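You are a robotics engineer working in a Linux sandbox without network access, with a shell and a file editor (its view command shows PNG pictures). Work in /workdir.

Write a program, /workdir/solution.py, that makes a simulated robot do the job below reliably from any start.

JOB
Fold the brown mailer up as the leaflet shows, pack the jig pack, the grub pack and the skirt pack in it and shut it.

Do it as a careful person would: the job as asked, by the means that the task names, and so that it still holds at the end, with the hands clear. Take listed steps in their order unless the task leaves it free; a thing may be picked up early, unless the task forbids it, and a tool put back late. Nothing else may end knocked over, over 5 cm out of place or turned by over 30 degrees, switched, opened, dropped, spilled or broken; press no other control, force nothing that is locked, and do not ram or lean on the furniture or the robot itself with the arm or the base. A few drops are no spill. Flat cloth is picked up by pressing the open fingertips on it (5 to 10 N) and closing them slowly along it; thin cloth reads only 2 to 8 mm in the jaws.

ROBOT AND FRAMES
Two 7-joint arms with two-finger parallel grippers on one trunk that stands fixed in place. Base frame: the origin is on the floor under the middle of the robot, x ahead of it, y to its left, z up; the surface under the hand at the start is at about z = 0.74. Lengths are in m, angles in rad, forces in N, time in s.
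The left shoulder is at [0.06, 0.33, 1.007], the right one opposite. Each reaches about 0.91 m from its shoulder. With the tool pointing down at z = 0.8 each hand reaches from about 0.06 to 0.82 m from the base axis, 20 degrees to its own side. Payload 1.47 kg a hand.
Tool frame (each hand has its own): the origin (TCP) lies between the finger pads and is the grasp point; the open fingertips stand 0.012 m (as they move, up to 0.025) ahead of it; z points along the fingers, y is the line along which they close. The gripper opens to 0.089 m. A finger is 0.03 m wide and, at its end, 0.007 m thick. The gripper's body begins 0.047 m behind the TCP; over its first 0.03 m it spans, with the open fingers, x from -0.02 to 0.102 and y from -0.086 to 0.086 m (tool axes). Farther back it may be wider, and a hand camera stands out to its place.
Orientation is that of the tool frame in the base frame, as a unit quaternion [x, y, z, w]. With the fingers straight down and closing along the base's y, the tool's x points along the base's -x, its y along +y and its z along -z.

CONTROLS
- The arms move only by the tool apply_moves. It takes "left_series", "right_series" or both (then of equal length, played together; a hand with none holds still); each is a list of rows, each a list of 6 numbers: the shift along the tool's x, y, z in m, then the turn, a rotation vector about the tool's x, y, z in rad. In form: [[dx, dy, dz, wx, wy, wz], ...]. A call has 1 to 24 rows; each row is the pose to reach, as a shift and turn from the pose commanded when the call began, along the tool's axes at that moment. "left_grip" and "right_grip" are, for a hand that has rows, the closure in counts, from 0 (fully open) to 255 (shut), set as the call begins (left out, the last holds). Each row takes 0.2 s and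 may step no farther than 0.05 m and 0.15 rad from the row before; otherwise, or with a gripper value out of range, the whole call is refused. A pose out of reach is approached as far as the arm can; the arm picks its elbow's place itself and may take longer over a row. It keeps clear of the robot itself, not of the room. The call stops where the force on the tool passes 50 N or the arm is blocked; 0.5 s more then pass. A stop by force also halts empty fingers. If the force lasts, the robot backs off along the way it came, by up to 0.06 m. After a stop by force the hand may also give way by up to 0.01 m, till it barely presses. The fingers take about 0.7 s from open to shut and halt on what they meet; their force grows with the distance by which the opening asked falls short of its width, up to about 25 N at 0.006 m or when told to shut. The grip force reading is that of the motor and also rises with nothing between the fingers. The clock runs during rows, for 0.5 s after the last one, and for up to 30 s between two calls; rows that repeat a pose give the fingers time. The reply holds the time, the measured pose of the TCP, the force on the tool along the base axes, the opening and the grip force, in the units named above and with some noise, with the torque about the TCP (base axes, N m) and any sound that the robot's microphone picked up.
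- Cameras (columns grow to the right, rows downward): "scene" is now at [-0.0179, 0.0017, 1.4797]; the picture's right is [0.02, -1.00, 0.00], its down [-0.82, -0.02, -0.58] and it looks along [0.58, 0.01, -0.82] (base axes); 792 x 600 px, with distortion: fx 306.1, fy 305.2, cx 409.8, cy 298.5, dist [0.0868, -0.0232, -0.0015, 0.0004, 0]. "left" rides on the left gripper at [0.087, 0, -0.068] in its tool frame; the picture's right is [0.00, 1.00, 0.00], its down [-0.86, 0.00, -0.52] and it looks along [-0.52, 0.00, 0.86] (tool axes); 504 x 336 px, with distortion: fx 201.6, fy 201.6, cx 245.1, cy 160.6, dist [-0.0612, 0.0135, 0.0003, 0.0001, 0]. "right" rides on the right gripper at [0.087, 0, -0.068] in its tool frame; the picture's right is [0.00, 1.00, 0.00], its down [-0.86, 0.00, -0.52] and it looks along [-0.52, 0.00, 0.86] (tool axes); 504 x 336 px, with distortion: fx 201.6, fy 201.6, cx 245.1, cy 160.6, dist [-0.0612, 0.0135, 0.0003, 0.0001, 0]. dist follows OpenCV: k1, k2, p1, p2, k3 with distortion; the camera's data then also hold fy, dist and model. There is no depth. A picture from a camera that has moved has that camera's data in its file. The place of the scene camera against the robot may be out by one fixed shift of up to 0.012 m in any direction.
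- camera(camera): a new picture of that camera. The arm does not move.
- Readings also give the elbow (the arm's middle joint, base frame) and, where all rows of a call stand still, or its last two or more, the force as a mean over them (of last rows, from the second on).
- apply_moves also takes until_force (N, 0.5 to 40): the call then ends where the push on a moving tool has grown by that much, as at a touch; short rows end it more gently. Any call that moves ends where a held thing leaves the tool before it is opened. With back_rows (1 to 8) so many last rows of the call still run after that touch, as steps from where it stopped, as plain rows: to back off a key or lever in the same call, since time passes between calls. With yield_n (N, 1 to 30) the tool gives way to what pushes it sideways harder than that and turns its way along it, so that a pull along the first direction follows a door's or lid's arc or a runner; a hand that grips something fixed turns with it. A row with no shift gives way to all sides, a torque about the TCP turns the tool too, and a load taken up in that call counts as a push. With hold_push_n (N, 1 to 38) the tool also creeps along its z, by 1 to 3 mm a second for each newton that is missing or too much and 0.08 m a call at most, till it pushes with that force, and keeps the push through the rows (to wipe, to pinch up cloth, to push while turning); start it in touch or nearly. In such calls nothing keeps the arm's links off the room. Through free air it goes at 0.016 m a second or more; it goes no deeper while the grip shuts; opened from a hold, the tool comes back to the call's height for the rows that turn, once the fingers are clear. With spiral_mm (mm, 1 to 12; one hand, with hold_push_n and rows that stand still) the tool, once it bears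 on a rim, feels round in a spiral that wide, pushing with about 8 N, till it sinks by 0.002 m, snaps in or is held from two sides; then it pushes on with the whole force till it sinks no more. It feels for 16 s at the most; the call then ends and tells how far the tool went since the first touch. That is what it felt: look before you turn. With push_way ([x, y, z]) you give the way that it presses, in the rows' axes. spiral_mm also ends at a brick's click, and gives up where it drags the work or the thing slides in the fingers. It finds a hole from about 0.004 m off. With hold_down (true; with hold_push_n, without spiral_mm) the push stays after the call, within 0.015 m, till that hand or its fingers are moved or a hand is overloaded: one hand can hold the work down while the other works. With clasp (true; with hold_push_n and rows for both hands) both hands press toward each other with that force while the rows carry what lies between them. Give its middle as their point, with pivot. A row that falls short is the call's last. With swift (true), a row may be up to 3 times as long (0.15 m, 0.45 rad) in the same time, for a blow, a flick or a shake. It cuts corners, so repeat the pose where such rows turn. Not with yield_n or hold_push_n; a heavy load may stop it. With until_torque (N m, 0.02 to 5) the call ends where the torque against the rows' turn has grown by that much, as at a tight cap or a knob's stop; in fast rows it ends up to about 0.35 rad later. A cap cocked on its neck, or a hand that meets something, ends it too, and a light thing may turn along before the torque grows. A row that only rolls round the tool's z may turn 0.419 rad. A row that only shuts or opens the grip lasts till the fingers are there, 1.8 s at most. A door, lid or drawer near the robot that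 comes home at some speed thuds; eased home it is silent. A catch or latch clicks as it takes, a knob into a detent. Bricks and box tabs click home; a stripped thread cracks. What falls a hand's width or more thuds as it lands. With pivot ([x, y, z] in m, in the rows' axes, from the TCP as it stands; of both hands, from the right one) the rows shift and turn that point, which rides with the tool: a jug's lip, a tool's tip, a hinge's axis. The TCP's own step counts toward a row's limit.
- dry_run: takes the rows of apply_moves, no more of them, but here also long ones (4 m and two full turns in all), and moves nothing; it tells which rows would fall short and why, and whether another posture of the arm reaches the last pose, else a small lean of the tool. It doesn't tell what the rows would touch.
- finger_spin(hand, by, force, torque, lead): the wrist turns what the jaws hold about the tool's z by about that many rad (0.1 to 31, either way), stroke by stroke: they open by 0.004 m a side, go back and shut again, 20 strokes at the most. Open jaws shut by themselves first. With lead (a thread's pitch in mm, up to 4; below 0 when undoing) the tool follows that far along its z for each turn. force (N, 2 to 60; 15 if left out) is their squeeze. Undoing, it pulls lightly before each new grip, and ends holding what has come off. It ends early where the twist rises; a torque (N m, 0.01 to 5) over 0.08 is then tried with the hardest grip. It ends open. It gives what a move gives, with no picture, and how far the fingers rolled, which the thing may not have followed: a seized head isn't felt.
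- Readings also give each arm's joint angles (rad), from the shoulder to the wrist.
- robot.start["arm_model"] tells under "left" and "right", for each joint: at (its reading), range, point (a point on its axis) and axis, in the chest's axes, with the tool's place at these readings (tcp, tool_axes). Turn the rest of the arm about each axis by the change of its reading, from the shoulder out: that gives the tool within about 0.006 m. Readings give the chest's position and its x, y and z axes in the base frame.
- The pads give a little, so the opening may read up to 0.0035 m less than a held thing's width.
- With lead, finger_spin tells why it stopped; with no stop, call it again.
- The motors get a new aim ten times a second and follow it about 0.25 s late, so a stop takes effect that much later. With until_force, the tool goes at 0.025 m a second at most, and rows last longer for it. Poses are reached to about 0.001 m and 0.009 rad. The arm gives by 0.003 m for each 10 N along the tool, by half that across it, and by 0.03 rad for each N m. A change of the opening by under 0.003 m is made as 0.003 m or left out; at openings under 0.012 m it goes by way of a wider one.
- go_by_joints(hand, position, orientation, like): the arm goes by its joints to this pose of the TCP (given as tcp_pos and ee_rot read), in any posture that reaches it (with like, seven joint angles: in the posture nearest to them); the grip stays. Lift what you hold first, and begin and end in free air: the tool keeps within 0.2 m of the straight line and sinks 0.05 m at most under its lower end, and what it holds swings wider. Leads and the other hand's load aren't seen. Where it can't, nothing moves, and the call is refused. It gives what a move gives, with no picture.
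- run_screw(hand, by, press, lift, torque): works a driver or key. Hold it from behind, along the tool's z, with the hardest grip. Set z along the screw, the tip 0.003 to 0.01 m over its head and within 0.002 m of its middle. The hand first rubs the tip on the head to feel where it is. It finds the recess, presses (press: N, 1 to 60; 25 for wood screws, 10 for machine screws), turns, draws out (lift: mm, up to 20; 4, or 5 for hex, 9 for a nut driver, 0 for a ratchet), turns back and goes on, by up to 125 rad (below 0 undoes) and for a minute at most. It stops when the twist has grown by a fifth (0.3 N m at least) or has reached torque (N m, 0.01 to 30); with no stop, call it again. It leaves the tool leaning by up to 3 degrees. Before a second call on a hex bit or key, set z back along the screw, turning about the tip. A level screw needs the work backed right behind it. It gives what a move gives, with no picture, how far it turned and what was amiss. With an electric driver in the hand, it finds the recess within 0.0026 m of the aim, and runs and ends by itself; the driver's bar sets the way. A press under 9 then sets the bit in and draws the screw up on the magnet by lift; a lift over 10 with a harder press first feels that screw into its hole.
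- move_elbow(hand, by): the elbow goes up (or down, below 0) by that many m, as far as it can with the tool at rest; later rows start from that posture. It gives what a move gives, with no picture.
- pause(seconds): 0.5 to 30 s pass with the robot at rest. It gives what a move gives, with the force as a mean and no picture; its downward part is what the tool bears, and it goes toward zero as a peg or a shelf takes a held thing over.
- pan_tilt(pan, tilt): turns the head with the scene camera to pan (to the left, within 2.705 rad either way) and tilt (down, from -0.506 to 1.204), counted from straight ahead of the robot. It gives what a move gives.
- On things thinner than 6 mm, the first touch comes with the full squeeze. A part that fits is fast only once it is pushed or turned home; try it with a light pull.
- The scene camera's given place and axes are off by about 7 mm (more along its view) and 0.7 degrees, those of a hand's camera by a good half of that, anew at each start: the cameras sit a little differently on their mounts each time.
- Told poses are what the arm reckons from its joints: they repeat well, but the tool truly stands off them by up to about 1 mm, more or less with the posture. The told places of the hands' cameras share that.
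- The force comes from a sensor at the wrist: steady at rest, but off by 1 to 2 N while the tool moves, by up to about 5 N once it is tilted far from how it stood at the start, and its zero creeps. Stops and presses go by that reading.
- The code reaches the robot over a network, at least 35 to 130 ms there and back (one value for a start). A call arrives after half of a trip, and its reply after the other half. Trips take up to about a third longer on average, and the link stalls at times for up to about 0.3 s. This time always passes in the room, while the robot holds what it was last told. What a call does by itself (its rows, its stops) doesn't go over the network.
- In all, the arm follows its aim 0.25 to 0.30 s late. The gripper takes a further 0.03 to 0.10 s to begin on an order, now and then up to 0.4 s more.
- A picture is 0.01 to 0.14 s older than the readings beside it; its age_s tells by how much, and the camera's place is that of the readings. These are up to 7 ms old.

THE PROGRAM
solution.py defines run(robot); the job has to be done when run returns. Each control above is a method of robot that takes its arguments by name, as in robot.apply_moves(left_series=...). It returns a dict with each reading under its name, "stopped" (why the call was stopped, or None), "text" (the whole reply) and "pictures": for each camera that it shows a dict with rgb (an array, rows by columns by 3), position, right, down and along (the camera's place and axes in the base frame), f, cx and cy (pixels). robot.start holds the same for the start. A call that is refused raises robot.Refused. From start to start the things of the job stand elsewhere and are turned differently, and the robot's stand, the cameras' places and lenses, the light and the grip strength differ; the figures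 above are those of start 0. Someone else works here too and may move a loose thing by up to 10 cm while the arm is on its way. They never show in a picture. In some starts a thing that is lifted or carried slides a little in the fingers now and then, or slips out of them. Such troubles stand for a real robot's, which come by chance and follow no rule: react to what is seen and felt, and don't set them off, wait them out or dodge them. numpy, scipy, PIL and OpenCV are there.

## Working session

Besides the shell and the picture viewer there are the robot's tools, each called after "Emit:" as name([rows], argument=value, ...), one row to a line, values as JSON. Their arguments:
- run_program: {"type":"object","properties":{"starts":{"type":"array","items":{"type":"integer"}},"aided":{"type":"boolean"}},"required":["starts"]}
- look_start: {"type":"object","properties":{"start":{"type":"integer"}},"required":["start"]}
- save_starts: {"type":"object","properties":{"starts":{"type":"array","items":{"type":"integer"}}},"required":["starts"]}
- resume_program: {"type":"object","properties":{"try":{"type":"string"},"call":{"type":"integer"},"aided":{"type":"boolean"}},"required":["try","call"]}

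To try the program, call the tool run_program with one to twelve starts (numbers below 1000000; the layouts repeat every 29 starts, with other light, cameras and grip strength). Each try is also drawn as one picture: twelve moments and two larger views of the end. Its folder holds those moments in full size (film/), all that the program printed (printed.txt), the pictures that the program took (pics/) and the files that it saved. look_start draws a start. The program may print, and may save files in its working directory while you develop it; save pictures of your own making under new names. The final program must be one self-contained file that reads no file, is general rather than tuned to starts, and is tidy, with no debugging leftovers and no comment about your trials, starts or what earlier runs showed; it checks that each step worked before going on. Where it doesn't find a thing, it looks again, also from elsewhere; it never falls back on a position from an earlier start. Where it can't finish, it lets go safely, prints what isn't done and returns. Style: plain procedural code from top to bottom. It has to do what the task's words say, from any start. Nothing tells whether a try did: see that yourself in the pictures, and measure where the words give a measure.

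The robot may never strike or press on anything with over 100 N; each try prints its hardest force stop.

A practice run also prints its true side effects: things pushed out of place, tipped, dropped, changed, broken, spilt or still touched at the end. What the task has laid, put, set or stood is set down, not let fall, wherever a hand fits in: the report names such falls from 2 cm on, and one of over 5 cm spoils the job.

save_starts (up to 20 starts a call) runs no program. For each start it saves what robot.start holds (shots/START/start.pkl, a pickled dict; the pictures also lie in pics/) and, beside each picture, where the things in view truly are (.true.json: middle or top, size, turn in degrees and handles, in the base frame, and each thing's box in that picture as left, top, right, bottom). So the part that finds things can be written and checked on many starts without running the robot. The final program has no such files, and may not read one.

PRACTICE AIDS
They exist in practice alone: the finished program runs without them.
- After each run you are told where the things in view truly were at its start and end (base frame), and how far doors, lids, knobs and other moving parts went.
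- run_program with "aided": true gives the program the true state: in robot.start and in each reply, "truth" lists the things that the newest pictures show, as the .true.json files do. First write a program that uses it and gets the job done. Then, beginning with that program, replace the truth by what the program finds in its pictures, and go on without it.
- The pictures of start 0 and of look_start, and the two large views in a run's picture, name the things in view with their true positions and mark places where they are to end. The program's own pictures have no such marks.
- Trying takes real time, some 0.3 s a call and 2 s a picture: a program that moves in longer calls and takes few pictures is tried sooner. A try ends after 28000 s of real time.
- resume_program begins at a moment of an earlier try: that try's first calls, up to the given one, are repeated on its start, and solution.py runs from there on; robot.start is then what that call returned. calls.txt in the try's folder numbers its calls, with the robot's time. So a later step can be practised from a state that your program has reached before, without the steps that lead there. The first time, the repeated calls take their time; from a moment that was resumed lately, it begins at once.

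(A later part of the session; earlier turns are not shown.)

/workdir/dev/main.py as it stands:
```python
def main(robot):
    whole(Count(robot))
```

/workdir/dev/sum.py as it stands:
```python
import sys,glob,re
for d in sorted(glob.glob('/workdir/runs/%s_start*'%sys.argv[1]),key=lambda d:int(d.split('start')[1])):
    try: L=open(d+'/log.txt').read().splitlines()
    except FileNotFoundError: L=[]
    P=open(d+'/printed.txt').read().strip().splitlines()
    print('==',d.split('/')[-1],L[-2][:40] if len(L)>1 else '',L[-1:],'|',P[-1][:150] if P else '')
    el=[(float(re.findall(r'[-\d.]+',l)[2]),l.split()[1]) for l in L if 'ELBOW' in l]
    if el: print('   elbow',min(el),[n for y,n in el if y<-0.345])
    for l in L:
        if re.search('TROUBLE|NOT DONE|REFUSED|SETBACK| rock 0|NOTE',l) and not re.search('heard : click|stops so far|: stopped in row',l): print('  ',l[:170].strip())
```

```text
start 33: the program ran to its end; ended at 798 s after 536 calls; force stops 0; side effects: none; picture: runs/059_start33/film.png
truly, at the start (base frame, m): brown mailer middle [0.512, 0.138, 0.741], turned -90.0 degrees; jig pack middle [0.586, -0.203, 0.76], turned 172.0 degrees; brown mailer inside top [0.516, 0.138, 0.743], turned -90.0 degrees; grub pack middle [0.579, -0.283, 0.76], turned 175.0 degrees; skirt pack middle [0.573, -0.363, 0.76], turned 178.0 degrees; brown mailer front wall middle [0.409, 0.139, 0.741], turned to 0.0 degrees (shut 90.0, open 0.0); brown mailer right front ear middle [0.409, 0.004, 0.741], turned to -0.0 degrees (shut 90.0, open 0.0); brown mailer right outer wall middle [0.511, -0.007, 0.741], turned to 0.0 degrees (shut 90.0, open 0.0); brown mailer back wall middle [0.615, 0.137, 0.741], turned to -0.0 degrees (shut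 90.0, open 0.0); brown mailer left front ear middle [0.411, 0.274, 0.741], turned to -0.0 degrees (shut 90.0, open 0.0); brown mailer right wall top middle [0.51, -0.047, 0.741], turned to 0.0 degrees (shut 90.0, open 0.0); brown mailer left outer wall middle [0.513, 0.283, 0.741], turned to 0.0 degrees (shut 90.0, open 0.0); brown mailer right back ear middle [0.613, 0.002, 0.741], turned to 0.0 degrees (shut 90.0, open 0.0); brown mailer right inner wall middle [0.51, -0.086, 0.741], turned to 0.0 degrees (shut 90.0, open 0.0); order board middle [0.579, -0.283, 0.746], turned 175.0 degrees; brown mailer left wall top middle [0.514, 0.323, 0.741], turned to 0.0 degrees (shut 90.0, open 0.0)
truly, at the end (base frame, m): brown mailer right wall top middle [0.469, 0.045, 0.815], turned to 83.8 degrees (shut 90.0, open 0.0); brown mailer left wall top middle [0.474, 0.255, 0.815], turned to 84.3 degrees (shut 90.0, open 0.0); brown mailer right lid wing middle [0.47, 0.053, 0.785], turned to 89.2 degrees (shut 90.0, open 0.0); brown mailer right outer wall middle [0.469, 0.041, 0.778], turned to 89.7 degrees (shut 90.0, open 0.0); brown mailer right inner wall middle [0.469, 0.049, 0.779], turned to 95.6 degrees (shut 90.0, open 0.0); brown mailer left lid wing middle [0.474, 0.247, 0.785], turned to 89.2 degrees (shut 90.0, open 0.0); brown mailer left outer wall middle [0.474, 0.258, 0.778], turned to 89.7 degrees (shut 90.0, open 0.0); brown mailer left inner wall middle [0.474, 0.251, 0.779], turned to 95.1 degrees (shut 90.0, open 0.0); brown mailer lid middle [0.472, 0.15, 0.812], turned to 90.8 degrees (shut 90.0, open 0.0); brown mailer back wall middle [0.537, 0.148, 0.778], turned to 91.0 degrees (shut 90.0, open 0.0); brown mailer front wall middle [0.405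, 0.151, 0.778], turned to 89.5 degrees (shut 90.0, open 0.0); order board middle [0.579, -0.283, 0.746], turned 175.0 degrees
truly, parts that move: brown mailer front wall turns from 90 (shut) to 0 (open) degrees: 0 at the start, 0 to 142.6 on the way, 89.5 at the end; brown mailer right front ear turns from 90 (shut) to 0 (open) degrees: -0 at the start, -16.6 to 163.5 on the way, 89.6 at the end; brown mailer right outer wall turns from 90 (shut) to 0 (open) degrees: 0 at the start, -2.3 to 90.3 on the way, 89.7 at the end; brown mailer back wall turns from 90 (shut) to 0 (open) degrees: -0 at the start, -0 to 143.9 on the way, 91 at the end; brown mailer left front ear turns from 90 (shut) to 0 (open) degrees: -0 at the start, -16.6 to 160.9 on the way, 89.6 at the end; brown mailer right wall top turns from 90 (shut) to 0 (open) degrees: 0 at the start, -0.3 to 97.9 on the way, 83.8 at the end; brown mailer left outer wall turns from 90 (shut) to 0 (open) degrees: 0 at the start, 0 to 90 on the way, 89.7 at the end; brown mailer right back ear turns from 90 (shut) to 0 (open) degrees: 0 at the start, -17.1 to 154.5 on the way, 89.6 at the end
The mailer is folded, packed and shut.

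start 35: the program ran to its end; ended at 811 s after 551 calls; force stops 0; side effects: none; picture: runs/059_start35/film.png
truly, at the start (base frame, m): brown mailer middle [0.476, 0.12, 0.741], turned -90.0 degrees; jig pack middle [0.438, -0.393, 0.76], turned 8.0 degrees; brown mailer inside top [0.48, 0.12, 0.743], turned -90.0 degrees; grub pack middle [0.423, -0.315, 0.76], turned 11.0 degrees; skirt pack middle [0.407, -0.236, 0.76], turned 14.0 degrees; order board middle [0.423, -0.315, 0.746], turned 11.0 degrees; brown mailer front wall middle [0.373, 0.12, 0.741], turned to 0.0 degrees (shut 90.0, open 0.0); brown mailer right front ear middle [0.374, -0.015, 0.741], turned to -0.0 degrees (shut 90.0, open 0.0); brown mailer right outer wall middle [0.476, -0.025, 0.741], turned to 0.0 degrees (shut 90.0, open 0.0); brown mailer left front ear middle [0.374, 0.255, 0.741], turned to -0.0 degrees (shut 90.0, open 0.0); brown mailer right wall top middle [0.476, -0.065, 0.741], turned to 0.0 degrees (shut 90.0, open 0.0); brown mailer right inner wall middle [0.476, -0.104, 0.741], turned to 0.0 degrees (shut 90.0, open 0.0); brown mailer left outer wall middle [0.476, 0.265, 0.741], turned to 0.0 degrees (shut 90.0, open 0.0); brown mailer back wall middle [0.579, 0.12, 0.741], turned to -0.0 degrees (shut 90.0, open 0.0); brown mailer right back ear middle [0.578, -0.015, 0.741], turned to 0.0 degrees (shut 90.0, open 0.0); brown mailer left wall top middle [0.476, 0.305, 0.741], turned to 0.0 degrees (shut 90.0, open 0.0)
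truly, at the end (base frame, m): brown mailer right wall top middle [0.47, 0.044, 0.815], turned to 84.5 degrees (shut 90.0, open 0.0); brown mailer left wall top middle [0.477, 0.255, 0.815], turned to 85.0 degrees (shut 90.0, open 0.0); brown mailer right lid wing middle [0.471, 0.052, 0.784], turned to 89.2 degrees (shut 90.0, open 0.0); brown mailer right outer wall middle [0.47, 0.041, 0.778], turned to 89.7 degrees (shut 90.0, open 0.0); brown mailer right inner wall middle [0.47, 0.048, 0.779], turned to 94.9 degrees (shut 90.0, open 0.0); brown mailer left lid wing middle [0.478, 0.247, 0.784], turned to 89.2 degrees (shut 90.0, open 0.0); brown mailer left outer wall middle [0.478, 0.258, 0.778], turned to 89.6 degrees (shut 90.0, open 0.0); brown mailer left inner wall middle [0.477, 0.251, 0.779], turned to 94.4 degrees (shut 90.0, open 0.0); brown mailer lid middle [0.474, 0.15, 0.812], turned to 91.5 degrees (shut 90.0, open 0.0); brown mailer back wall middle [0.54, 0.147, 0.778], turned to 91.0 degrees (shut 90.0, open 0.0); brown mailer front wall middle [0.407, 0.152, 0.778], turned to 89.5 degrees (shut 90.0, open 0.0); order board middle [0.423, -0.315, 0.746], turned 11.0 degrees; blue t-shirt middle [0.704, 0.637, 0.77], its own corners (two of the hem, then the upper outer ends) [[0.738, 0.75, 0.743], [0.646, 0.642, 0.742], [0.661, 0.628, 0.754], [0.779, 0.676, 0.741]], the middle of its top edge [0.675, 0.574, 0.745], 19% lying open
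truly, parts that move: brown mailer front wall turns from 90 (shut) to 0 (open) degrees: 0 at the start, 0 to 142.5 on the way, 89.5 at the end; brown mailer right front ear turns from 90 (shut) to 0 (open) degrees: -0 at the start, -16.2 to 162.8 on the way, 89.6 at the end; brown mailer right outer wall turns from 90 (shut) to 0 (open) degrees: 0 at the start, -2.3 to 90.3 on the way, 89.7 at the end; brown mailer left front ear turns from 90 (shut) to 0 (open) degrees: -0 at the start, -16.2 to 163.1 on the way, 89.6 at the end; brown mailer right wall top turns from 90 (shut) to 0 (open) degrees: 0 at the start, -0.2 to 98.8 on the way, 84.5 at the end; brown mailer right inner wall turns from 90 (shut) to 0 (open) degrees: 0 at the start, -0.1 to 109.3 on the way, 94.9 at the end; brown mailer left outer wall turns from 90 (shut) to 0 (open) degrees: 0 at the start, 0 to 90.3 on the way, 89.6 at the end; brown mailer back wall turns from 90 (shut) to 0 (open) degrees: -0 at the start, -0 to 143.3 on the way, 91 at the end
The mailer is folded, packed and shut.

start 36: the program ran to its end; ended at 799 s after 518 calls; force stops 0; side effects: none; picture: runs/059_start36/film.png
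truly, at the start (base frame, m): brown mailer middle [0.526, 0.17, 0.741], turned -90.0 degrees; jig pack middle [0.586, -0.326, 0.76], turned -15.0 degrees; brown mailer inside top [0.53, 0.17, 0.743], turned -90.0 degrees; grub pack middle [0.602, -0.248, 0.76], turned -12.0 degrees; skirt pack middle [0.619, -0.17, 0.76], turned -9.0 degrees; brown mailer front wall middle [0.423, 0.17, 0.741], turned to 0.0 degrees (shut 90.0, open 0.0); brown mailer left front ear middle [0.424, 0.305, 0.741], turned to -0.0 degrees (shut 90.0, open 0.0); brown mailer right front ear middle [0.424, 0.035, 0.741], turned to -0.0 degrees (shut 90.0, open 0.0); brown mailer left outer wall middle [0.526, 0.315, 0.741], turned to 0.0 degrees (shut 90.0, open 0.0); brown mailer right outer wall middle [0.526, 0.025, 0.741], turned to 0.0 degrees (shut 90.0, open 0.0); brown mailer back wall middle [0.629, 0.17, 0.741], turned to -0.0 degrees (shut 90.0, open 0.0); brown mailer left wall top middle [0.526, 0.355, 0.741], turned to 0.0 degrees (shut 90.0, open 0.0); brown mailer right wall top middle [0.526, -0.015, 0.741], turned to 0.0 degrees (shut 90.0, open 0.0); order board middle [0.602, -0.248, 0.746], turned -12.0 degrees; brown mailer right inner wall middle [0.526, -0.054, 0.741], turned to 0.0 degrees (shut 90.0, open 0.0); brown mailer left back ear middle [0.628, 0.305, 0.741], turned to 0.0 degrees (shut 90.0, open 0.0)
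truly, at the end (base frame, m): brown mailer right wall top middle [0.469, 0.044, 0.815], turned to 84.2 degrees (shut 90.0, open 0.0); brown mailer left wall top middle [0.474, 0.255, 0.815], turned to 84.1 degrees (shut 90.0, open 0.0); brown mailer right lid wing middle [0.47, 0.052, 0.784], turned to 89.2 degrees (shut 90.0, open 0.0); brown mailer right outer wall middle [0.469, 0.041, 0.778], turned to 89.7 degrees (shut 90.0, open 0.0); brown mailer right inner wall middle [0.469, 0.048, 0.779], turned to 95.2 degrees (shut 90.0, open 0.0); brown mailer left lid wing middle [0.474, 0.247, 0.784], turned to 89.2 degrees (shut 90.0, open 0.0); brown mailer left outer wall middle [0.474, 0.258, 0.778], turned to 89.7 degrees (shut 90.0, open 0.0); brown mailer left inner wall middle [0.473, 0.251, 0.779], turned to 95.3 degrees (shut 90.0, open 0.0); brown mailer lid middle [0.472, 0.15, 0.812], turned to 91.4 degrees (shut 90.0, open 0.0); brown mailer back wall middle [0.537, 0.148, 0.778], turned to 91.0 degrees (shut 90.0, open 0.0); brown mailer tuck flap middle [0.414, 0.151, 0.776], turned to 98.8 degrees (shut 90.0, open 0.0); brown mailer front wall middle [0.404, 0.151, 0.778], turned to 89.5 degrees (shut 90.0, open 0.0); order board middle [0.602, -0.248, 0.746], turned -12.0 degrees
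truly, parts that move: brown mailer front wall turns from 90 (shut) to 0 (open) degrees: 0 at the start, 0 to 143 on the way, 89.5 at the end; brown mailer left front ear turns from 90 (shut) to 0 (open) degrees: -0 at the start, -17.5 to 162.9 on the way, 89.6 at the end; brown mailer right front ear turns from 90 (shut) to 0 (open) degrees: -0 at the start, -17.5 to 164.4 on the way, 89.6 at the end; brown mailer left outer wall turns from 90 (shut) to 0 (open) degrees: 0 at the start, 0 to 90 on the way, 89.7 at the end; brown mailer right outer wall turns from 90 (shut) to 0 (open) degrees: 0 at the start, -2.1 to 90.3 on the way, 89.7 at the end; brown mailer back wall turns from 90 (shut) to 0 (open) degrees: -0 at the start, -0 to 131.5 on the way, 91 at the end; brown mailer left wall top turns from 90 (shut) to 0 (open) degrees: 0 at the start, 0 to 98.6 on the way, 84.1 at the end; brown mailer right wall top turns from 90 (shut) to 0 (open) degrees: 0 at the start, -0.2 to 98.8 on the way, 84.2 at the end
The mailer is folded, packed and shut.

start 39: the program ran to its end; ended at 818 s after 514 calls; force stops 0; side effects: none; picture: runs/059_start39/film.png
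truly, at the start (base frame, m): brown mailer middle [0.426, 0.17, 0.741], turned -90.0 degrees; jig pack middle [0.546, -0.187, 0.76], turned 98.0 degrees; brown mailer inside top [0.43, 0.17, 0.743], turned -90.0 degrees; grub pack middle [0.467, -0.202, 0.76], turned 101.0 degrees; skirt pack middle [0.389, -0.217, 0.76], turned 104.0 degrees; order board middle [0.467, -0.202, 0.746], turned 101.0 degrees; brown mailer right inner wall middle [0.426, -0.054, 0.741], turned to 0.0 degrees (shut 90.0, open 0.0); brown mailer right wall top middle [0.426, -0.015, 0.741], turned to 0.0 degrees (shut 90.0, open 0.0); brown mailer back wall middle [0.529, 0.17, 0.741], turned to -0.0 degrees (shut 90.0, open 0.0); brown mailer right outer wall middle [0.426, 0.025, 0.741], turned to 0.0 degrees (shut 90.0, open 0.0); brown mailer front wall middle [0.323, 0.17, 0.741], turned to 0.0 degrees (shut 90.0, open 0.0); brown mailer right back ear middle [0.528, 0.035, 0.741], turned to 0.0 degrees (shut 90.0, open 0.0); brown mailer right front ear middle [0.324, 0.035, 0.741], turned to -0.0 degrees (shut 90.0, open 0.0); brown mailer left outer wall middle [0.426, 0.315, 0.741], turned to 0.0 degrees (shut 90.0, open 0.0); brown mailer left back ear middle [0.528, 0.305, 0.741], turned to 0.0 degrees (shut 90.0, open 0.0); brown mailer lid middle [0.63, 0.17, 0.741], turned to 0.0 degrees (shut 90.0, open 0.0)
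truly, at the end (base frame, m): brown mailer right wall top middle [0.468, 0.047, 0.815], turned to 84.0 degrees (shut 90.0, open 0.0); brown mailer left wall top middle [0.475, 0.257, 0.815], turned to 84.5 degrees (shut 90.0, open 0.0); brown mailer right lid wing middle [0.469, 0.055, 0.785], turned to 89.2 degrees (shut 90.0, open 0.0); brown mailer right outer wall middle [0.468, 0.043, 0.778], turned to 89.7 degrees (shut 90.0, open 0.0); brown mailer right inner wall middle [0.468, 0.051, 0.779], turned to 95.4 degrees (shut 90.0, open 0.0); brown mailer left lid wing middle [0.475, 0.249, 0.785], turned to 89.2 degrees (shut 90.0, open 0.0); brown mailer left outer wall middle [0.475, 0.26, 0.778], turned to 89.7 degrees (shut 90.0, open 0.0); brown mailer left inner wall middle [0.475, 0.253, 0.779], turned to 94.9 degrees (shut 90.0, open 0.0); brown mailer lid middle [0.472, 0.152, 0.812], turned to 90.9 degrees (shut 90.0, open 0.0); order board middle [0.467, -0.202, 0.746], turned 101.0 degrees; brown mailer back wall middle [0.537, 0.15, 0.778], turned to 91.0 degrees (shut 90.0, open 0.0); brown mailer front wall middle [0.405, 0.154, 0.778], turned to 89.5 degrees (shut 90.0, open 0.0); blue t-shirt middle [0.653, 0.687, 0.77], its own corners (two of the hem, then the upper outer ends) [[0.688, 0.8, 0.743], [0.596, 0.692, 0.742], [0.611, 0.679, 0.754], [0.728, 0.726, 0.741]], the middle of its top edge [0.625, 0.625, 0.745], 19% lying open
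truly, parts that move: brown mailer right inner wall turns from 90 (shut) to 0 (open) degrees: 0 at the start, -0.1 to 109.8 on the way, 95.4 at the end; brown mailer right wall top turns from 90 (shut) to 0 (open) degrees: 0 at the start, -0.2 to 98.1 on the way, 84 at the end; brown mailer back wall turns from 90 (shut) to 0 (open) degrees: -0 at the start, -0 to 143.2 on the way, 91 at the end; brown mailer right outer wall turns from 90 (shut) to 0 (open) degrees: 0 at the start, -2.2 to 90.3 on the way, 89.7 at the end; brown mailer front wall turns from 90 (shut) to 0 (open) degrees: 0 at the start, 0 to 142.2 on the way, 89.5 at the end; brown mailer right back ear turns from 90 (shut) to 0 (open) degrees: 0 at the start, -15.5 to 155.5 on the way, 89.6 at the end; brown mailer right front ear turns from 90 (shut) to 0 (open) degrees: -0 at the start, -14.8 to 164 on the way, 89.6 at the end; brown mailer left outer wall turns from 90 (shut) to 0 (open) degrees: 0 at the start, 0 to 90 on the way, 89.7 at the end
The mailer is folded, packed and shut.

start 40: the program ran to its end; ended at 858 s after 567 calls; force stops 0; side effects: none; picture: runs/059_start40/film.png
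truly, at the start (base frame, m): brown mailer middle [0.459, 0.086, 0.741], turned -60.0 degrees; jig pack middle [0.32, -0.223, 0.76], turned -107.0 degrees; brown mailer inside top [0.462, 0.088, 0.743], turned -60.0 degrees; grub pack middle [0.398, -0.241, 0.76], turned -103.0 degrees; skirt pack middle [0.475, -0.26, 0.76], turned -100.0 degrees; brown mailer front wall middle [0.37, 0.034, 0.741], turned to 0.0 degrees (shut 90.0, open 0.0); brown mailer back wall middle [0.548, 0.138, 0.741], turned to -0.0 degrees (shut 90.0, open 0.0); brown mailer left outer wall middle [0.386, 0.211, 0.741], turned to 0.0 degrees (shut 90.0, open 0.0); order board middle [0.398, -0.241, 0.746], turned -103.0 degrees; brown mailer right outer wall middle [0.532, -0.039, 0.741], turned to 0.0 degrees (shut 90.0, open 0.0); brown mailer left front ear middle [0.303, 0.151, 0.741], turned to -0.0 degrees (shut 90.0, open 0.0); brown mailer left back ear middle [0.478, 0.254, 0.741], turned to 0.0 degrees (shut 90.0, open 0.0); brown mailer right front ear middle [0.44, -0.082, 0.741], turned to -0.0 degrees (shut 90.0, open 0.0); brown mailer right back ear middle [0.615, 0.021, 0.741], turned to 0.0 degrees (shut 90.0, open 0.0); brown mailer left wall top middle [0.365, 0.246, 0.741], turned to 0.0 degrees (shut 90.0, open 0.0); brown mailer right wall top middle [0.553, -0.073, 0.741], turned to 0.0 degrees (shut 90.0, open 0.0)
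truly, at the end (base frame, m): brown mailer right wall top middle [0.471, 0.045, 0.815], turned to 83.2 degrees (shut 90.0, open 0.0); brown mailer left wall top middle [0.476, 0.255, 0.815], turned to 84.7 degrees (shut 90.0, open 0.0); brown mailer right lid wing middle [0.472, 0.053, 0.784], turned to 89.2 degrees (shut 90.0, open 0.0); brown mailer right outer wall middle [0.471, 0.042, 0.778], turned to 89.7 degrees (shut 90.0, open 0.0); brown mailer right inner wall middle [0.471, 0.049, 0.779], turned to 96.2 degrees (shut 90.0, open 0.0); brown mailer left lid wing middle [0.477, 0.248, 0.784], turned to 89.2 degrees (shut 90.0, open 0.0); brown mailer left outer wall middle [0.476, 0.259, 0.778], turned to 89.7 degrees (shut 90.0, open 0.0); brown mailer left inner wall middle [0.476, 0.252, 0.779], turned to 94.7 degrees (shut 90.0, open 0.0); brown mailer lid middle [0.474, 0.15, 0.812], turned to 91.4 degrees (shut 90.0, open 0.0); brown mailer back wall middle [0.539, 0.149, 0.778], turned to 91.0 degrees (shut 90.0, open 0.0); brown mailer front wall middle [0.407, 0.152, 0.778], turned to 89.4 degrees (shut 90.0, open 0.0); order board middle [0.398, -0.241, 0.746], turned -103.0 degrees; blue t-shirt middle [0.653, 0.687, 0.77], its own corners (two of the hem, then the upper outer ends) [[0.688, 0.8, 0.743], [0.596, 0.692, 0.742], [0.611, 0.679, 0.754], [0.728, 0.726, 0.741]], the middle of its top edge [0.625, 0.625, 0.745], 19% lying open
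truly, parts that move: brown mailer front wall turns from 90 (shut) to 0 (open) degrees: 0 at the start, 0 to 140.7 on the way, 89.4 at the end; brown mailer back wall turns from 90 (shut) to 0 (open) degrees: -0 at the start, -0 to 136.9 on the way, 91 at the end; brown mailer left outer wall turns from 90 (shut) to 0 (open) degrees: 0 at the start, 0 to 90.2 on the way, 89.7 at the end; brown mailer right outer wall turns from 90 (shut) to 0 (open) degrees: 0 at the start, -2.3 to 90.3 on the way, 89.7 at the end; brown mailer left front ear turns from 90 (shut) to 0 (open) degrees: -0 at the start, -11.7 to 163.8 on the way, 89.6 at the end; brown mailer left back ear turns from 90 (shut) to 0 (open) degrees: 0 at the start, -3.5 to 154 on the way, 89.6 at the end; brown mailer right front ear turns from 90 (shut) to 0 (open) degrees: -0 at the start, -11.7 to 163.7 on the way, 89.6 at the end; brown mailer right back ear turns from 90 (shut) to 0 (open) degrees: 0 at the start, -3.5 to 154.8 on the way, 89.6 at the end
Trying again to pack the skirt pack: no pack is between the fingers
The mailer is folded, packed and shut.

start 43: the program ran to its end; ended at 838 s after 536 calls; force stops 0; side effects: none; picture: runs/059_start43/film.png
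truly, at the start (base frame, m): brown mailer middle [0.602, 0.224, 0.741], turned -144.0 degrees; jig pack middle [0.506, -0.274, 0.76], turned -84.0 degrees; brown mailer inside top [0.604, 0.221, 0.743], turned -144.0 degrees; grub pack middle [0.585, -0.261, 0.76], turned -81.0 degrees; skirt pack middle [0.664, -0.248, 0.76], turned -77.0 degrees; brown mailer front wall middle [0.542, 0.308, 0.741], turned to 0.0 degrees (shut 90.0, open 0.0); order board middle [0.585, -0.261, 0.746], turned -81.0 degrees; brown mailer right outer wall middle [0.484, 0.14, 0.741], turned to 0.0 degrees (shut 90.0, open 0.0); brown mailer right front ear middle [0.433, 0.228, 0.741], turned to -0.0 degrees (shut 90.0, open 0.0); brown mailer back wall middle [0.662, 0.14, 0.741], turned to -0.0 degrees (shut 90.0, open 0.0); brown mailer right wall top middle [0.451, 0.117, 0.741], turned to 0.0 degrees (shut 90.0, open 0.0); brown mailer left outer wall middle [0.72, 0.308, 0.741], turned to 0.0 degrees (shut 90.0, open 0.0); brown mailer left front ear middle [0.653, 0.385, 0.741], turned to -0.0 degrees (shut 90.0, open 0.0); brown mailer right back ear middle [0.551, 0.063, 0.741], turned to 0.0 degrees (shut 90.0, open 0.0); brown mailer right inner wall middle [0.42, 0.094, 0.741], turned to 0.0 degrees (shut 90.0, open 0.0); brown mailer left back ear middle [0.771, 0.22, 0.741], turned to 0.0 degrees (shut 90.0, open 0.0)
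truly, at the end (base frame, m): brown mailer right wall top middle [0.47, 0.044, 0.815], turned to 84.0 degrees (shut 90.0, open 0.0); brown mailer left wall top middle [0.475, 0.255, 0.815], turned to 84.2 degrees (shut 90.0, open 0.0); brown mailer right lid wing middle [0.471, 0.052, 0.784], turned to 89.2 degrees (shut 90.0, open 0.0); brown mailer right outer wall middle [0.47, 0.041, 0.778], turned to 89.7 degrees (shut 90.0, open 0.0); brown mailer right inner wall middle [0.471, 0.048, 0.779], turned to 95.4 degrees (shut 90.0, open 0.0); brown mailer left lid wing middle [0.476, 0.247, 0.784], turned to 89.2 degrees (shut 90.0, open 0.0); brown mailer left outer wall middle [0.475, 0.258, 0.778], turned to 89.7 degrees (shut 90.0, open 0.0); brown mailer left inner wall middle [0.475, 0.251, 0.779], turned to 95.3 degrees (shut 90.0, open 0.0); brown mailer lid middle [0.473, 0.15, 0.812], turned to 91.4 degrees (shut 90.0, open 0.0); brown mailer back wall middle [0.539, 0.148, 0.778], turned to 91.0 degrees (shut 90.0, open 0.0); brown mailer front wall middle [0.406, 0.151, 0.778], turned to 89.5 degrees (shut 90.0, open 0.0); order board middle [0.585, -0.261, 0.746], turned -81.0 degrees
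truly, parts that move: brown mailer front wall turns from 90 (shut) to 0 (open) degrees: 0 at the start, 0 to 142.8 on the way, 89.5 at the end; brown mailer right outer wall turns from 90 (shut) to 0 (open) degrees: 0 at the start, -2.2 to 90.3 on the way, 89.7 at the end; brown mailer right front ear turns from 90 (shut) to 0 (open) degrees: -0 at the start, -17.2 to 163.1 on the way, 89.6 at the end; brown mailer back wall turns from 90 (shut) to 0 (open) degrees: -0 at the start, -0 to 142.6 on the way, 91 at the end; brown mailer right wall top turns from 90 (shut) to 0 (open) degrees: 0 at the start, -0.5 to 98.8 on the way, 84 at the end; brown mailer left outer wall turns from 90 (shut) to 0 (open) degrees: 0 at the start, 0 to 90.2 on the way, 89.7 at the end; brown mailer left front ear turns from 90 (shut) to 0 (open) degrees: -0 at the start, -17.2 to 163.1 on the way, 89.6 at the end; brown mailer right back ear turns from 90 (shut) to 0 (open) degrees: 0 at the start, -13.7 to 155.5 on the way, 89.6 at the end
The mailer is folded, packed and shut.

start 46: the program ran to its end; ended at 768 s after 518 calls; force stops 0; side effects: none; picture: runs/059_start46/film.png
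truly, at the start (base frame, m): brown mailer middle [0.54, 0.187, 0.741], turned -99.0 degrees; jig pack middle [0.516, -0.27, 0.76], turned -60.0 degrees; brown mailer inside top [0.544, 0.187, 0.743], turned -99.0 degrees; grub pack middle [0.584, -0.227, 0.76], turned -57.0 degrees; skirt pack middle [0.651, -0.183, 0.76], turned -54.0 degrees; brown mailer front wall middle [0.438, 0.204, 0.741], turned to 0.0 degrees (shut 90.0, open 0.0); brown mailer right front ear middle [0.418, 0.07, 0.741], turned to -0.0 degrees (shut 90.0, open 0.0); brown mailer right outer wall middle [0.517, 0.044, 0.741], turned to 0.0 degrees (shut 90.0, open 0.0); brown mailer right wall top middle [0.51, 0.005, 0.741], turned to 0.0 degrees (shut 90.0, open 0.0); brown mailer left front ear middle [0.461, 0.337, 0.741], turned to -0.0 degrees (shut 90.0, open 0.0); brown mailer right inner wall middle [0.504, -0.034, 0.741], turned to 0.0 degrees (shut 90.0, open 0.0); brown mailer back wall middle [0.642, 0.171, 0.741], turned to -0.0 degrees (shut 90.0, open 0.0); brown mailer right back ear middle [0.619, 0.038, 0.741], turned to 0.0 degrees (shut 90.0, open 0.0); brown mailer left outer wall middle [0.563, 0.33, 0.741], turned to 0.0 degrees (shut 90.0, open 0.0); order board middle [0.584, -0.227, 0.746], turned -57.0 degrees; brown mailer left wall top middle [0.569, 0.37, 0.741], turned to 0.0 degrees (shut 90.0, open 0.0)
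truly, at the end (base frame, m): brown mailer right wall top middle [0.468, 0.046, 0.815], turned to 82.2 degrees (shut 90.0, open 0.0); brown mailer left wall top middle [0.473, 0.256, 0.815], turned to 84.2 degrees (shut 90.0, open 0.0); brown mailer right lid wing middle [0.469, 0.054, 0.785], turned to 89.2 degrees (shut 90.0, open 0.0); brown mailer right outer wall middle [0.468, 0.043, 0.778], turned to 89.7 degrees (shut 90.0, open 0.0); brown mailer right inner wall middle [0.468, 0.05, 0.779], turned to 97.2 degrees (shut 90.0, open 0.0); brown mailer left lid wing middle [0.473, 0.248, 0.785], turned to 89.2 degrees (shut 90.0, open 0.0); brown mailer left outer wall middle [0.473, 0.26, 0.778], turned to 89.7 degrees (shut 90.0, open 0.0); brown mailer left inner wall middle [0.473, 0.252, 0.779], turned to 95.2 degrees (shut 90.0, open 0.0); brown mailer lid middle [0.471, 0.151, 0.812], turned to 90.9 degrees (shut 90.0, open 0.0); brown mailer back wall middle [0.536, 0.149, 0.778], turned to 91.0 degrees (shut 90.0, open 0.0); brown mailer front wall middle [0.404, 0.153, 0.778], turned to 89.5 degrees (shut 90.0, open 0.0); order board middle [0.584, -0.227, 0.746], turned -57.0 degrees
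truly, parts that move: brown mailer front wall turns from 90 (shut) to 0 (open) degrees: 0 at the start, 0 to 142.9 on the way, 89.5 at the end; brown mailer right front ear turns from 90 (shut) to 0 (open) degrees: -0 at the start, -17.4 to 165.2 on the way, 89.6 at the end; brown mailer right outer wall turns from 90 (shut) to 0 (open) degrees: 0 at the start, -2.2 to 90.3 on the way, 89.7 at the end; brown mailer right wall top turns from 90 (shut) to 0 (open) degrees: 0 at the start, -0.2 to 98.4 on the way, 82.2 at the end; brown mailer left front ear turns from 90 (shut) to 0 (open) degrees: -0 at the start, -17.4 to 162.2 on the way, 89.6 at the end; brown mailer right inner wall turns from 90 (shut) to 0 (open) degrees: 0 at the start, -0.1 to 109.4 on the way, 97.2 at the end; brown mailer back wall turns from 90 (shut) to 0 (open) degrees: -0 at the start, -0 to 143.7 on the way, 91 at the end; brown mailer right back ear turns from 90 (shut) to 0 (open) degrees: 0 at the start, -16.8 to 154.8 on the way, 89.6 at the end
The mailer is folded, packed and shut.

start 47: the program ran to its end; ended at 810 s after 533 calls; force stops 0; side effects: none; picture: runs/059_start47/film.png
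truly, at the start (base frame, m): brown mailer middle [0.481, 0.194, 0.741], turned -116.0 degrees; jig pack middle [0.479, -0.32, 0.76], turned 18.0 degrees; brown mailer inside top [0.485, 0.192, 0.743], turned -116.0 degrees; grub pack middle [0.45, -0.246, 0.76], turned 21.0 degrees; skirt pack middle [0.42, -0.172, 0.76], turned 25.0 degrees; brown mailer front wall middle [0.389, 0.239, 0.741], turned to 0.0 degrees (shut 90.0, open 0.0); brown mailer right front ear middle [0.33, 0.118, 0.741], turned to -0.0 degrees (shut 90.0, open 0.0); brown mailer right outer wall middle [0.417, 0.064, 0.741], turned to 0.0 degrees (shut 90.0, open 0.0); brown mailer back wall middle [0.574, 0.148, 0.741], turned to -0.0 degrees (shut 90.0, open 0.0); brown mailer right wall top middle [0.399, 0.028, 0.741], turned to 0.0 degrees (shut 90.0, open 0.0); order board middle [0.45, -0.246, 0.746], turned 21.0 degrees; brown mailer right back ear middle [0.513, 0.028, 0.741], turned to 0.0 degrees (shut 90.0, open 0.0); brown mailer left front ear middle [0.449, 0.36, 0.741], turned to -0.0 degrees (shut 90.0, open 0.0); brown mailer left outer wall middle [0.545, 0.324, 0.741], turned to 0.0 degrees (shut 90.0, open 0.0); brown mailer right inner wall middle [0.382, -0.007, 0.741], turned to 0.0 degrees (shut 90.0, open 0.0); brown mailer left back ear middle [0.632, 0.27, 0.741], turned to 0.0 degrees (shut 90.0, open 0.0)
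truly, at the end (base frame, m): brown mailer right wall top middle [0.474, 0.046, 0.815], turned to 83.7 degrees (shut 90.0, open 0.0); brown mailer left wall top middle [0.482, 0.256, 0.815], turned to 84.5 degrees (shut 90.0, open 0.0); brown mailer right lid wing middle [0.475, 0.053, 0.784], turned to 89.2 degrees (shut 90.0, open 0.0); brown mailer right outer wall middle [0.474, 0.042, 0.778], turned to 89.7 degrees (shut 90.0, open 0.0); brown mailer right inner wall middle [0.474, 0.049, 0.779], turned to 95.7 degrees (shut 90.0, open 0.0); brown mailer left lid wing middle [0.482, 0.248, 0.784], turned to 89.2 degrees (shut 90.0, open 0.0); brown mailer left outer wall middle [0.482, 0.259, 0.778], turned to 89.7 degrees (shut 90.0, open 0.0); brown mailer left inner wall middle [0.481, 0.252, 0.779], turned to 94.9 degrees (shut 90.0, open 0.0); brown mailer lid middle [0.478, 0.151, 0.812], turned to 91.4 degrees (shut 90.0, open 0.0); brown mailer back wall middle [0.544, 0.148, 0.778], turned to 91.0 degrees (shut 90.0, open 0.0); brown mailer front wall middle [0.411, 0.153, 0.778], turned to 89.5 degrees (shut 90.0, open 0.0); order board middle [0.45, -0.246, 0.746], turned 21.0 degrees
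truly, parts that move: brown mailer front wall turns from 90 (shut) to 0 (open) degrees: 0 at the start, 0 to 142.8 on the way, 89.5 at the end; brown mailer right front ear turns from 90 (shut) to 0 (open) degrees: -0 at the start, -17.2 to 162.3 on the way, 89.6 at the end; brown mailer right outer wall turns from 90 (shut) to 0 (open) degrees: 0 at the start, -2.3 to 90.3 on the way, 89.7 at the end; brown mailer back wall turns from 90 (shut) to 0 (open) degrees: -0 at the start, -0 to 136.2 on the way, 91 at the end; brown mailer right wall top turns from 90 (shut) to 0 (open) degrees: 0 at the start, -0.4 to 98.7 on the way, 83.7 at the end; brown mailer right back ear turns from 90 (shut) to 0 (open) degrees: 0 at the start, -2.5 to 155.1 on the way, 89.6 at the end; brown mailer left front ear turns from 90 (shut) to 0 (open) degrees: -0 at the start, -17.2 to 161.4 on the way, 89.6 at the end; brown mailer left outer wall turns from 90 (shut) to 0 (open) degrees: 0 at the start, 0 to 90.2 on the way, 89.7 at the end
The mailer is folded, packed and shut.

start 48: the program ran to its end; ended at 809 s after 518 calls; force stops 0; side effects: none; picture: runs/059_start48/film.png
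truly, at the start (base frame, m): brown mailer middle [0.508, 0.182, 0.741], turned -121.0 degrees; jig pack middle [0.578, -0.329, 0.76], turned 3.0 degrees; brown mailer inside top [0.511, 0.18, 0.743], turned -121.0 degrees; grub pack middle [0.569, -0.25, 0.76], turned 6.0 degrees; skirt pack middle [0.56, -0.17, 0.76], turned 10.0 degrees; brown mailer right outer wall middle [0.433, 0.058, 0.741], turned to 0.0 degrees (shut 90.0, open 0.0); brown mailer right front ear middle [0.351, 0.12, 0.741], turned to -0.0 degrees (shut 90.0, open 0.0); brown mailer front wall middle [0.42, 0.236, 0.741], turned to 0.0 degrees (shut 90.0, open 0.0); brown mailer right wall top middle [0.412, 0.024, 0.741], turned to 0.0 degrees (shut 90.0, open 0.0); brown mailer right back ear middle [0.525, 0.014, 0.741], turned to 0.0 degrees (shut 90.0, open 0.0); brown mailer back wall middle [0.596, 0.129, 0.741], turned to -0.0 degrees (shut 90.0, open 0.0); brown mailer right inner wall middle [0.392, -0.009, 0.741], turned to 0.0 degrees (shut 90.0, open 0.0); order board middle [0.569, -0.25, 0.746], turned 6.0 degrees; brown mailer left front ear middle [0.491, 0.35, 0.741], turned to -0.0 degrees (shut 90.0, open 0.0); brown mailer left outer wall middle [0.583, 0.306, 0.741], turned to 0.0 degrees (shut 90.0, open 0.0); brown mailer right lid wing middle [0.619, -0.031, 0.741], turned to 0.0 degrees (shut 90.0, open 0.0)
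truly, at the end (base frame, m): brown mailer right wall top middle [0.472, 0.045, 0.815], turned to 83.7 degrees (shut 90.0, open 0.0); brown mailer left wall top middle [0.48, 0.256, 0.815], turned to 84.8 degrees (shut 90.0, open 0.0); brown mailer right lid wing middle [0.473, 0.053, 0.785], turned to 89.2 degrees (shut 90.0, open 0.0); brown mailer right outer wall middle [0.472, 0.042, 0.778], turned to 89.7 degrees (shut 90.0, open 0.0); brown mailer right inner wall middle [0.472, 0.049, 0.779], turned to 95.7 degrees (shut 90.0, open 0.0); brown mailer left lid wing middle [0.48, 0.248, 0.785], turned to 89.2 degrees (shut 90.0, open 0.0); brown mailer left outer wall middle [0.48, 0.259, 0.778], turned to 89.6 degrees (shut 90.0, open 0.0); brown mailer left inner wall middle [0.48, 0.252, 0.779], turned to 94.6 degrees (shut 90.0, open 0.0); brown mailer lid middle [0.476, 0.151, 0.812], turned to 90.8 degrees (shut 90.0, open 0.0); brown mailer back wall middle [0.542, 0.148, 0.778], turned to 91.0 degrees (shut 90.0, open 0.0); brown mailer front wall middle [0.409, 0.153, 0.778], turned to 89.5 degrees (shut 90.0, open 0.0); order board middle [0.569, -0.25, 0.746], turned 6.0 degrees
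truly, parts that move: brown mailer right outer wall turns from 90 (shut) to 0 (open) degrees: 0 at the start, -2.2 to 90.3 on the way, 89.7 at the end; brown mailer right front ear turns from 90 (shut) to 0 (open) degrees: -0 at the start, -12.4 to 162.2 on the way, 89.6 at the end; brown mailer front wall turns from 90 (shut) to 0 (open) degrees: 0 at the start, 0 to 141 on the way, 89.5 at the end; brown mailer right wall top turns from 90 (shut) to 0 (open) degrees: 0 at the start, -0.5 to 98.7 on the way, 83.7 at the end; brown mailer right back ear turns from 90 (shut) to 0 (open) degrees: 0 at the start, -4.9 to 154 on the way, 89.6 at the end; brown mailer back wall turns from 90 (shut) to 0 (open) degrees: -0 at the start, -0 to 137.9 on the way, 91 at the end; brown mailer right inner wall turns from 90 (shut) to 0 (open) degrees: 0 at the start, -0.2 to 109.2 on the way, 95.7 at the end; brown mailer left front ear turns from 90 (shut) to 0 (open) degrees: -0 at the start, -12.4 to 160.9 on the way, 89.6 at the end
The mailer is folded, packed and shut.
```

```bash
cd /workdir/dev; ls -la; cat build.sh; wc -l *.py; python sum.py 059 | tail -60
```

```text
total 4436
drwxr-xr-x 2 agent agent    4096 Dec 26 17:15 .
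drwxr-xr-x 8 agent agent    4096 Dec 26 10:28 ..
-rw-r--r-- 1 agent agent  929049 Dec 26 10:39 a.png
-rwxr-xr-x 1 agent agent     412 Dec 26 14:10 build.sh
-rw-r--r-- 1 agent agent    1005 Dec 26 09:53 exp.py
-rw-r--r-- 1 agent agent    4198 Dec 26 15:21 h.py
-rw-r--r-- 1 agent agent    3675 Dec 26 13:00 h_old.py
-rw-r--r-- 1 agent agent     860 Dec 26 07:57 kin.py
-rw-r--r-- 1 agent agent    6983 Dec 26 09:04 lib0.py
-rw-r--r-- 1 agent agent  245035 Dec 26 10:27 m0.png
-rw-r--r-- 1 agent agent 3158489 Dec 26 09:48 m1.png
-rw-r--r-- 1 agent agent      41 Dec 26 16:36 main.py
-rw-r--r-- 1 agent agent    8071 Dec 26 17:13 motion.py
-rw-r--r-- 1 agent agent    7003 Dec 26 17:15 real.py
-rw-r--r-- 1 agent agent    6408 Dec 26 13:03 real_old.py
-rw-r--r-- 1 agent agent     503 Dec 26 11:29 sheet.py
-rw-r--r-- 1 agent agent   20436 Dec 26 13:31 sim.py
-rw-r--r-- 1 agent agent   33957 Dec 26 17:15 stages.py
-rw-r--r-- 1 agent agent    9257 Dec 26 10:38 stages_old.py
-rw-r--r-- 1 agent agent   21285 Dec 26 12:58 stages_v2.py
-rw-r--r-- 1 agent agent    1378 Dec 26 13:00 start.py
-rw-r--r-- 1 agent agent     703 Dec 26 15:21 sum.py
-rw-r--r-- 1 agent agent    2326 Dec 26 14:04 vh.py
-rw-r--r-- 1 agent agent     846 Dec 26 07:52 vis.py
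-rw-r--r-- 1 agent agent   17018 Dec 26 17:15 vision.py
#!/bin/bash
# build.sh [run call]...
cd /workdir/dev; (cat motion.py; echo; echo; cat vision.py; echo; echo; cat stages.py start.py real.py main.py; echo "RESUMES=[]"
while [ -n "$1" ]; do echo "RESUMES.append(($2,$(grep "^$2 " ../runs/$1/state.txt | tail -1 | cut -d' ' -f2-),$(awk -v c=$2 '$1==c{print $2}' ../runs/$1/calls.txt),'$1:$2'))"; shift 2; done) > ../solution.py; python -m py_compile ../solution.py
    21 exp.py
    70 h.py
    68 h_old.py
    17 kin.py
   118 lib0.py
     2 main.py
   224 motion.py
    84 real.py
    84 real_old.py
     7 sheet.py
   246 sim.py
   826 stages.py
   213 stages_old.py
   481 stages_v2.py
    34 start.py
    10 sum.py
    33 vh.py
    16 vis.py
   311 vision.py
  2865 total
== 059_start9 876.9 #600 NOT DONE shut the lid  ['real 2278 s'] | Trying again to pack the jig pack: no pack is between the fingers
   NOTE #338 heard : thud
   511.5 #339 TROUBLE no pack is between the fingers
   525.4 #349 NOT DONE pack the jig pack
   822.3 #556 NOT DONE shut the lid
   849.5 #578 NOT DONE shut the lid
   876.9 #600 NOT DONE shut the lid
== 059_start18 801.6 #531 DONE shut the lid  ['real 2137 s'] | The mailer is folded, packed and shut.
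== 059_start31 866.3 #575 DONE shut the lid  ['real 2248 s'] | The mailer is folded, packed and shut.
   elbow (-0.3381, '#415') []
   547.9 #359 TROUBLE no pack is between the fingers jig(0.597,-0.293,0.76,82,0)
   562.5 #369 NOT DONE pack the jig pack
== 059_start33 798.2 #536 DONE shut the lid  ['real 2064 s'] | The mailer is folded, packed and shut.
== 059_start35 811.0 #551 DONE shut the lid  ['real 2128 s'] | The mailer is folded, packed and shut.
   elbow (-0.342, '#348') []
== 059_start36 798.7 #518 DONE shut the lid  ['real 2235 s'] | The mailer is folded, packed and shut.
   elbow (-0.3391, '#343') []
== 059_start39 817.2 #514 DONE shut the lid  ['real 2267 s'] | The mailer is folded, packed and shut.
== 059_start40 857.7 #567 DONE shut the lid  ['real 2311 s'] | The mailer is folded, packed and shut.
   NOTE #409 heard : thud
   629.0 #411 TROUBLE no pack is between the fingers
   643.6 #421 NOT DONE pack the skirt pack
== 059_start43 837.5 #536 DONE shut the lid  ['real 2183 s'] | The mailer is folded, packed and shut.
== 059_start46 767.6 #518 DONE shut the lid  ['real 2069 s'] | The mailer is folded, packed and shut.
== 059_start47 810.0 #533 DONE shut the lid  ['real 2247 s'] | The mailer is folded, packed and shut.
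== 059_start48 808.4 #518 DONE shut the lid  ['real 2093 s'] | The mailer is folded, packed and shut.
```

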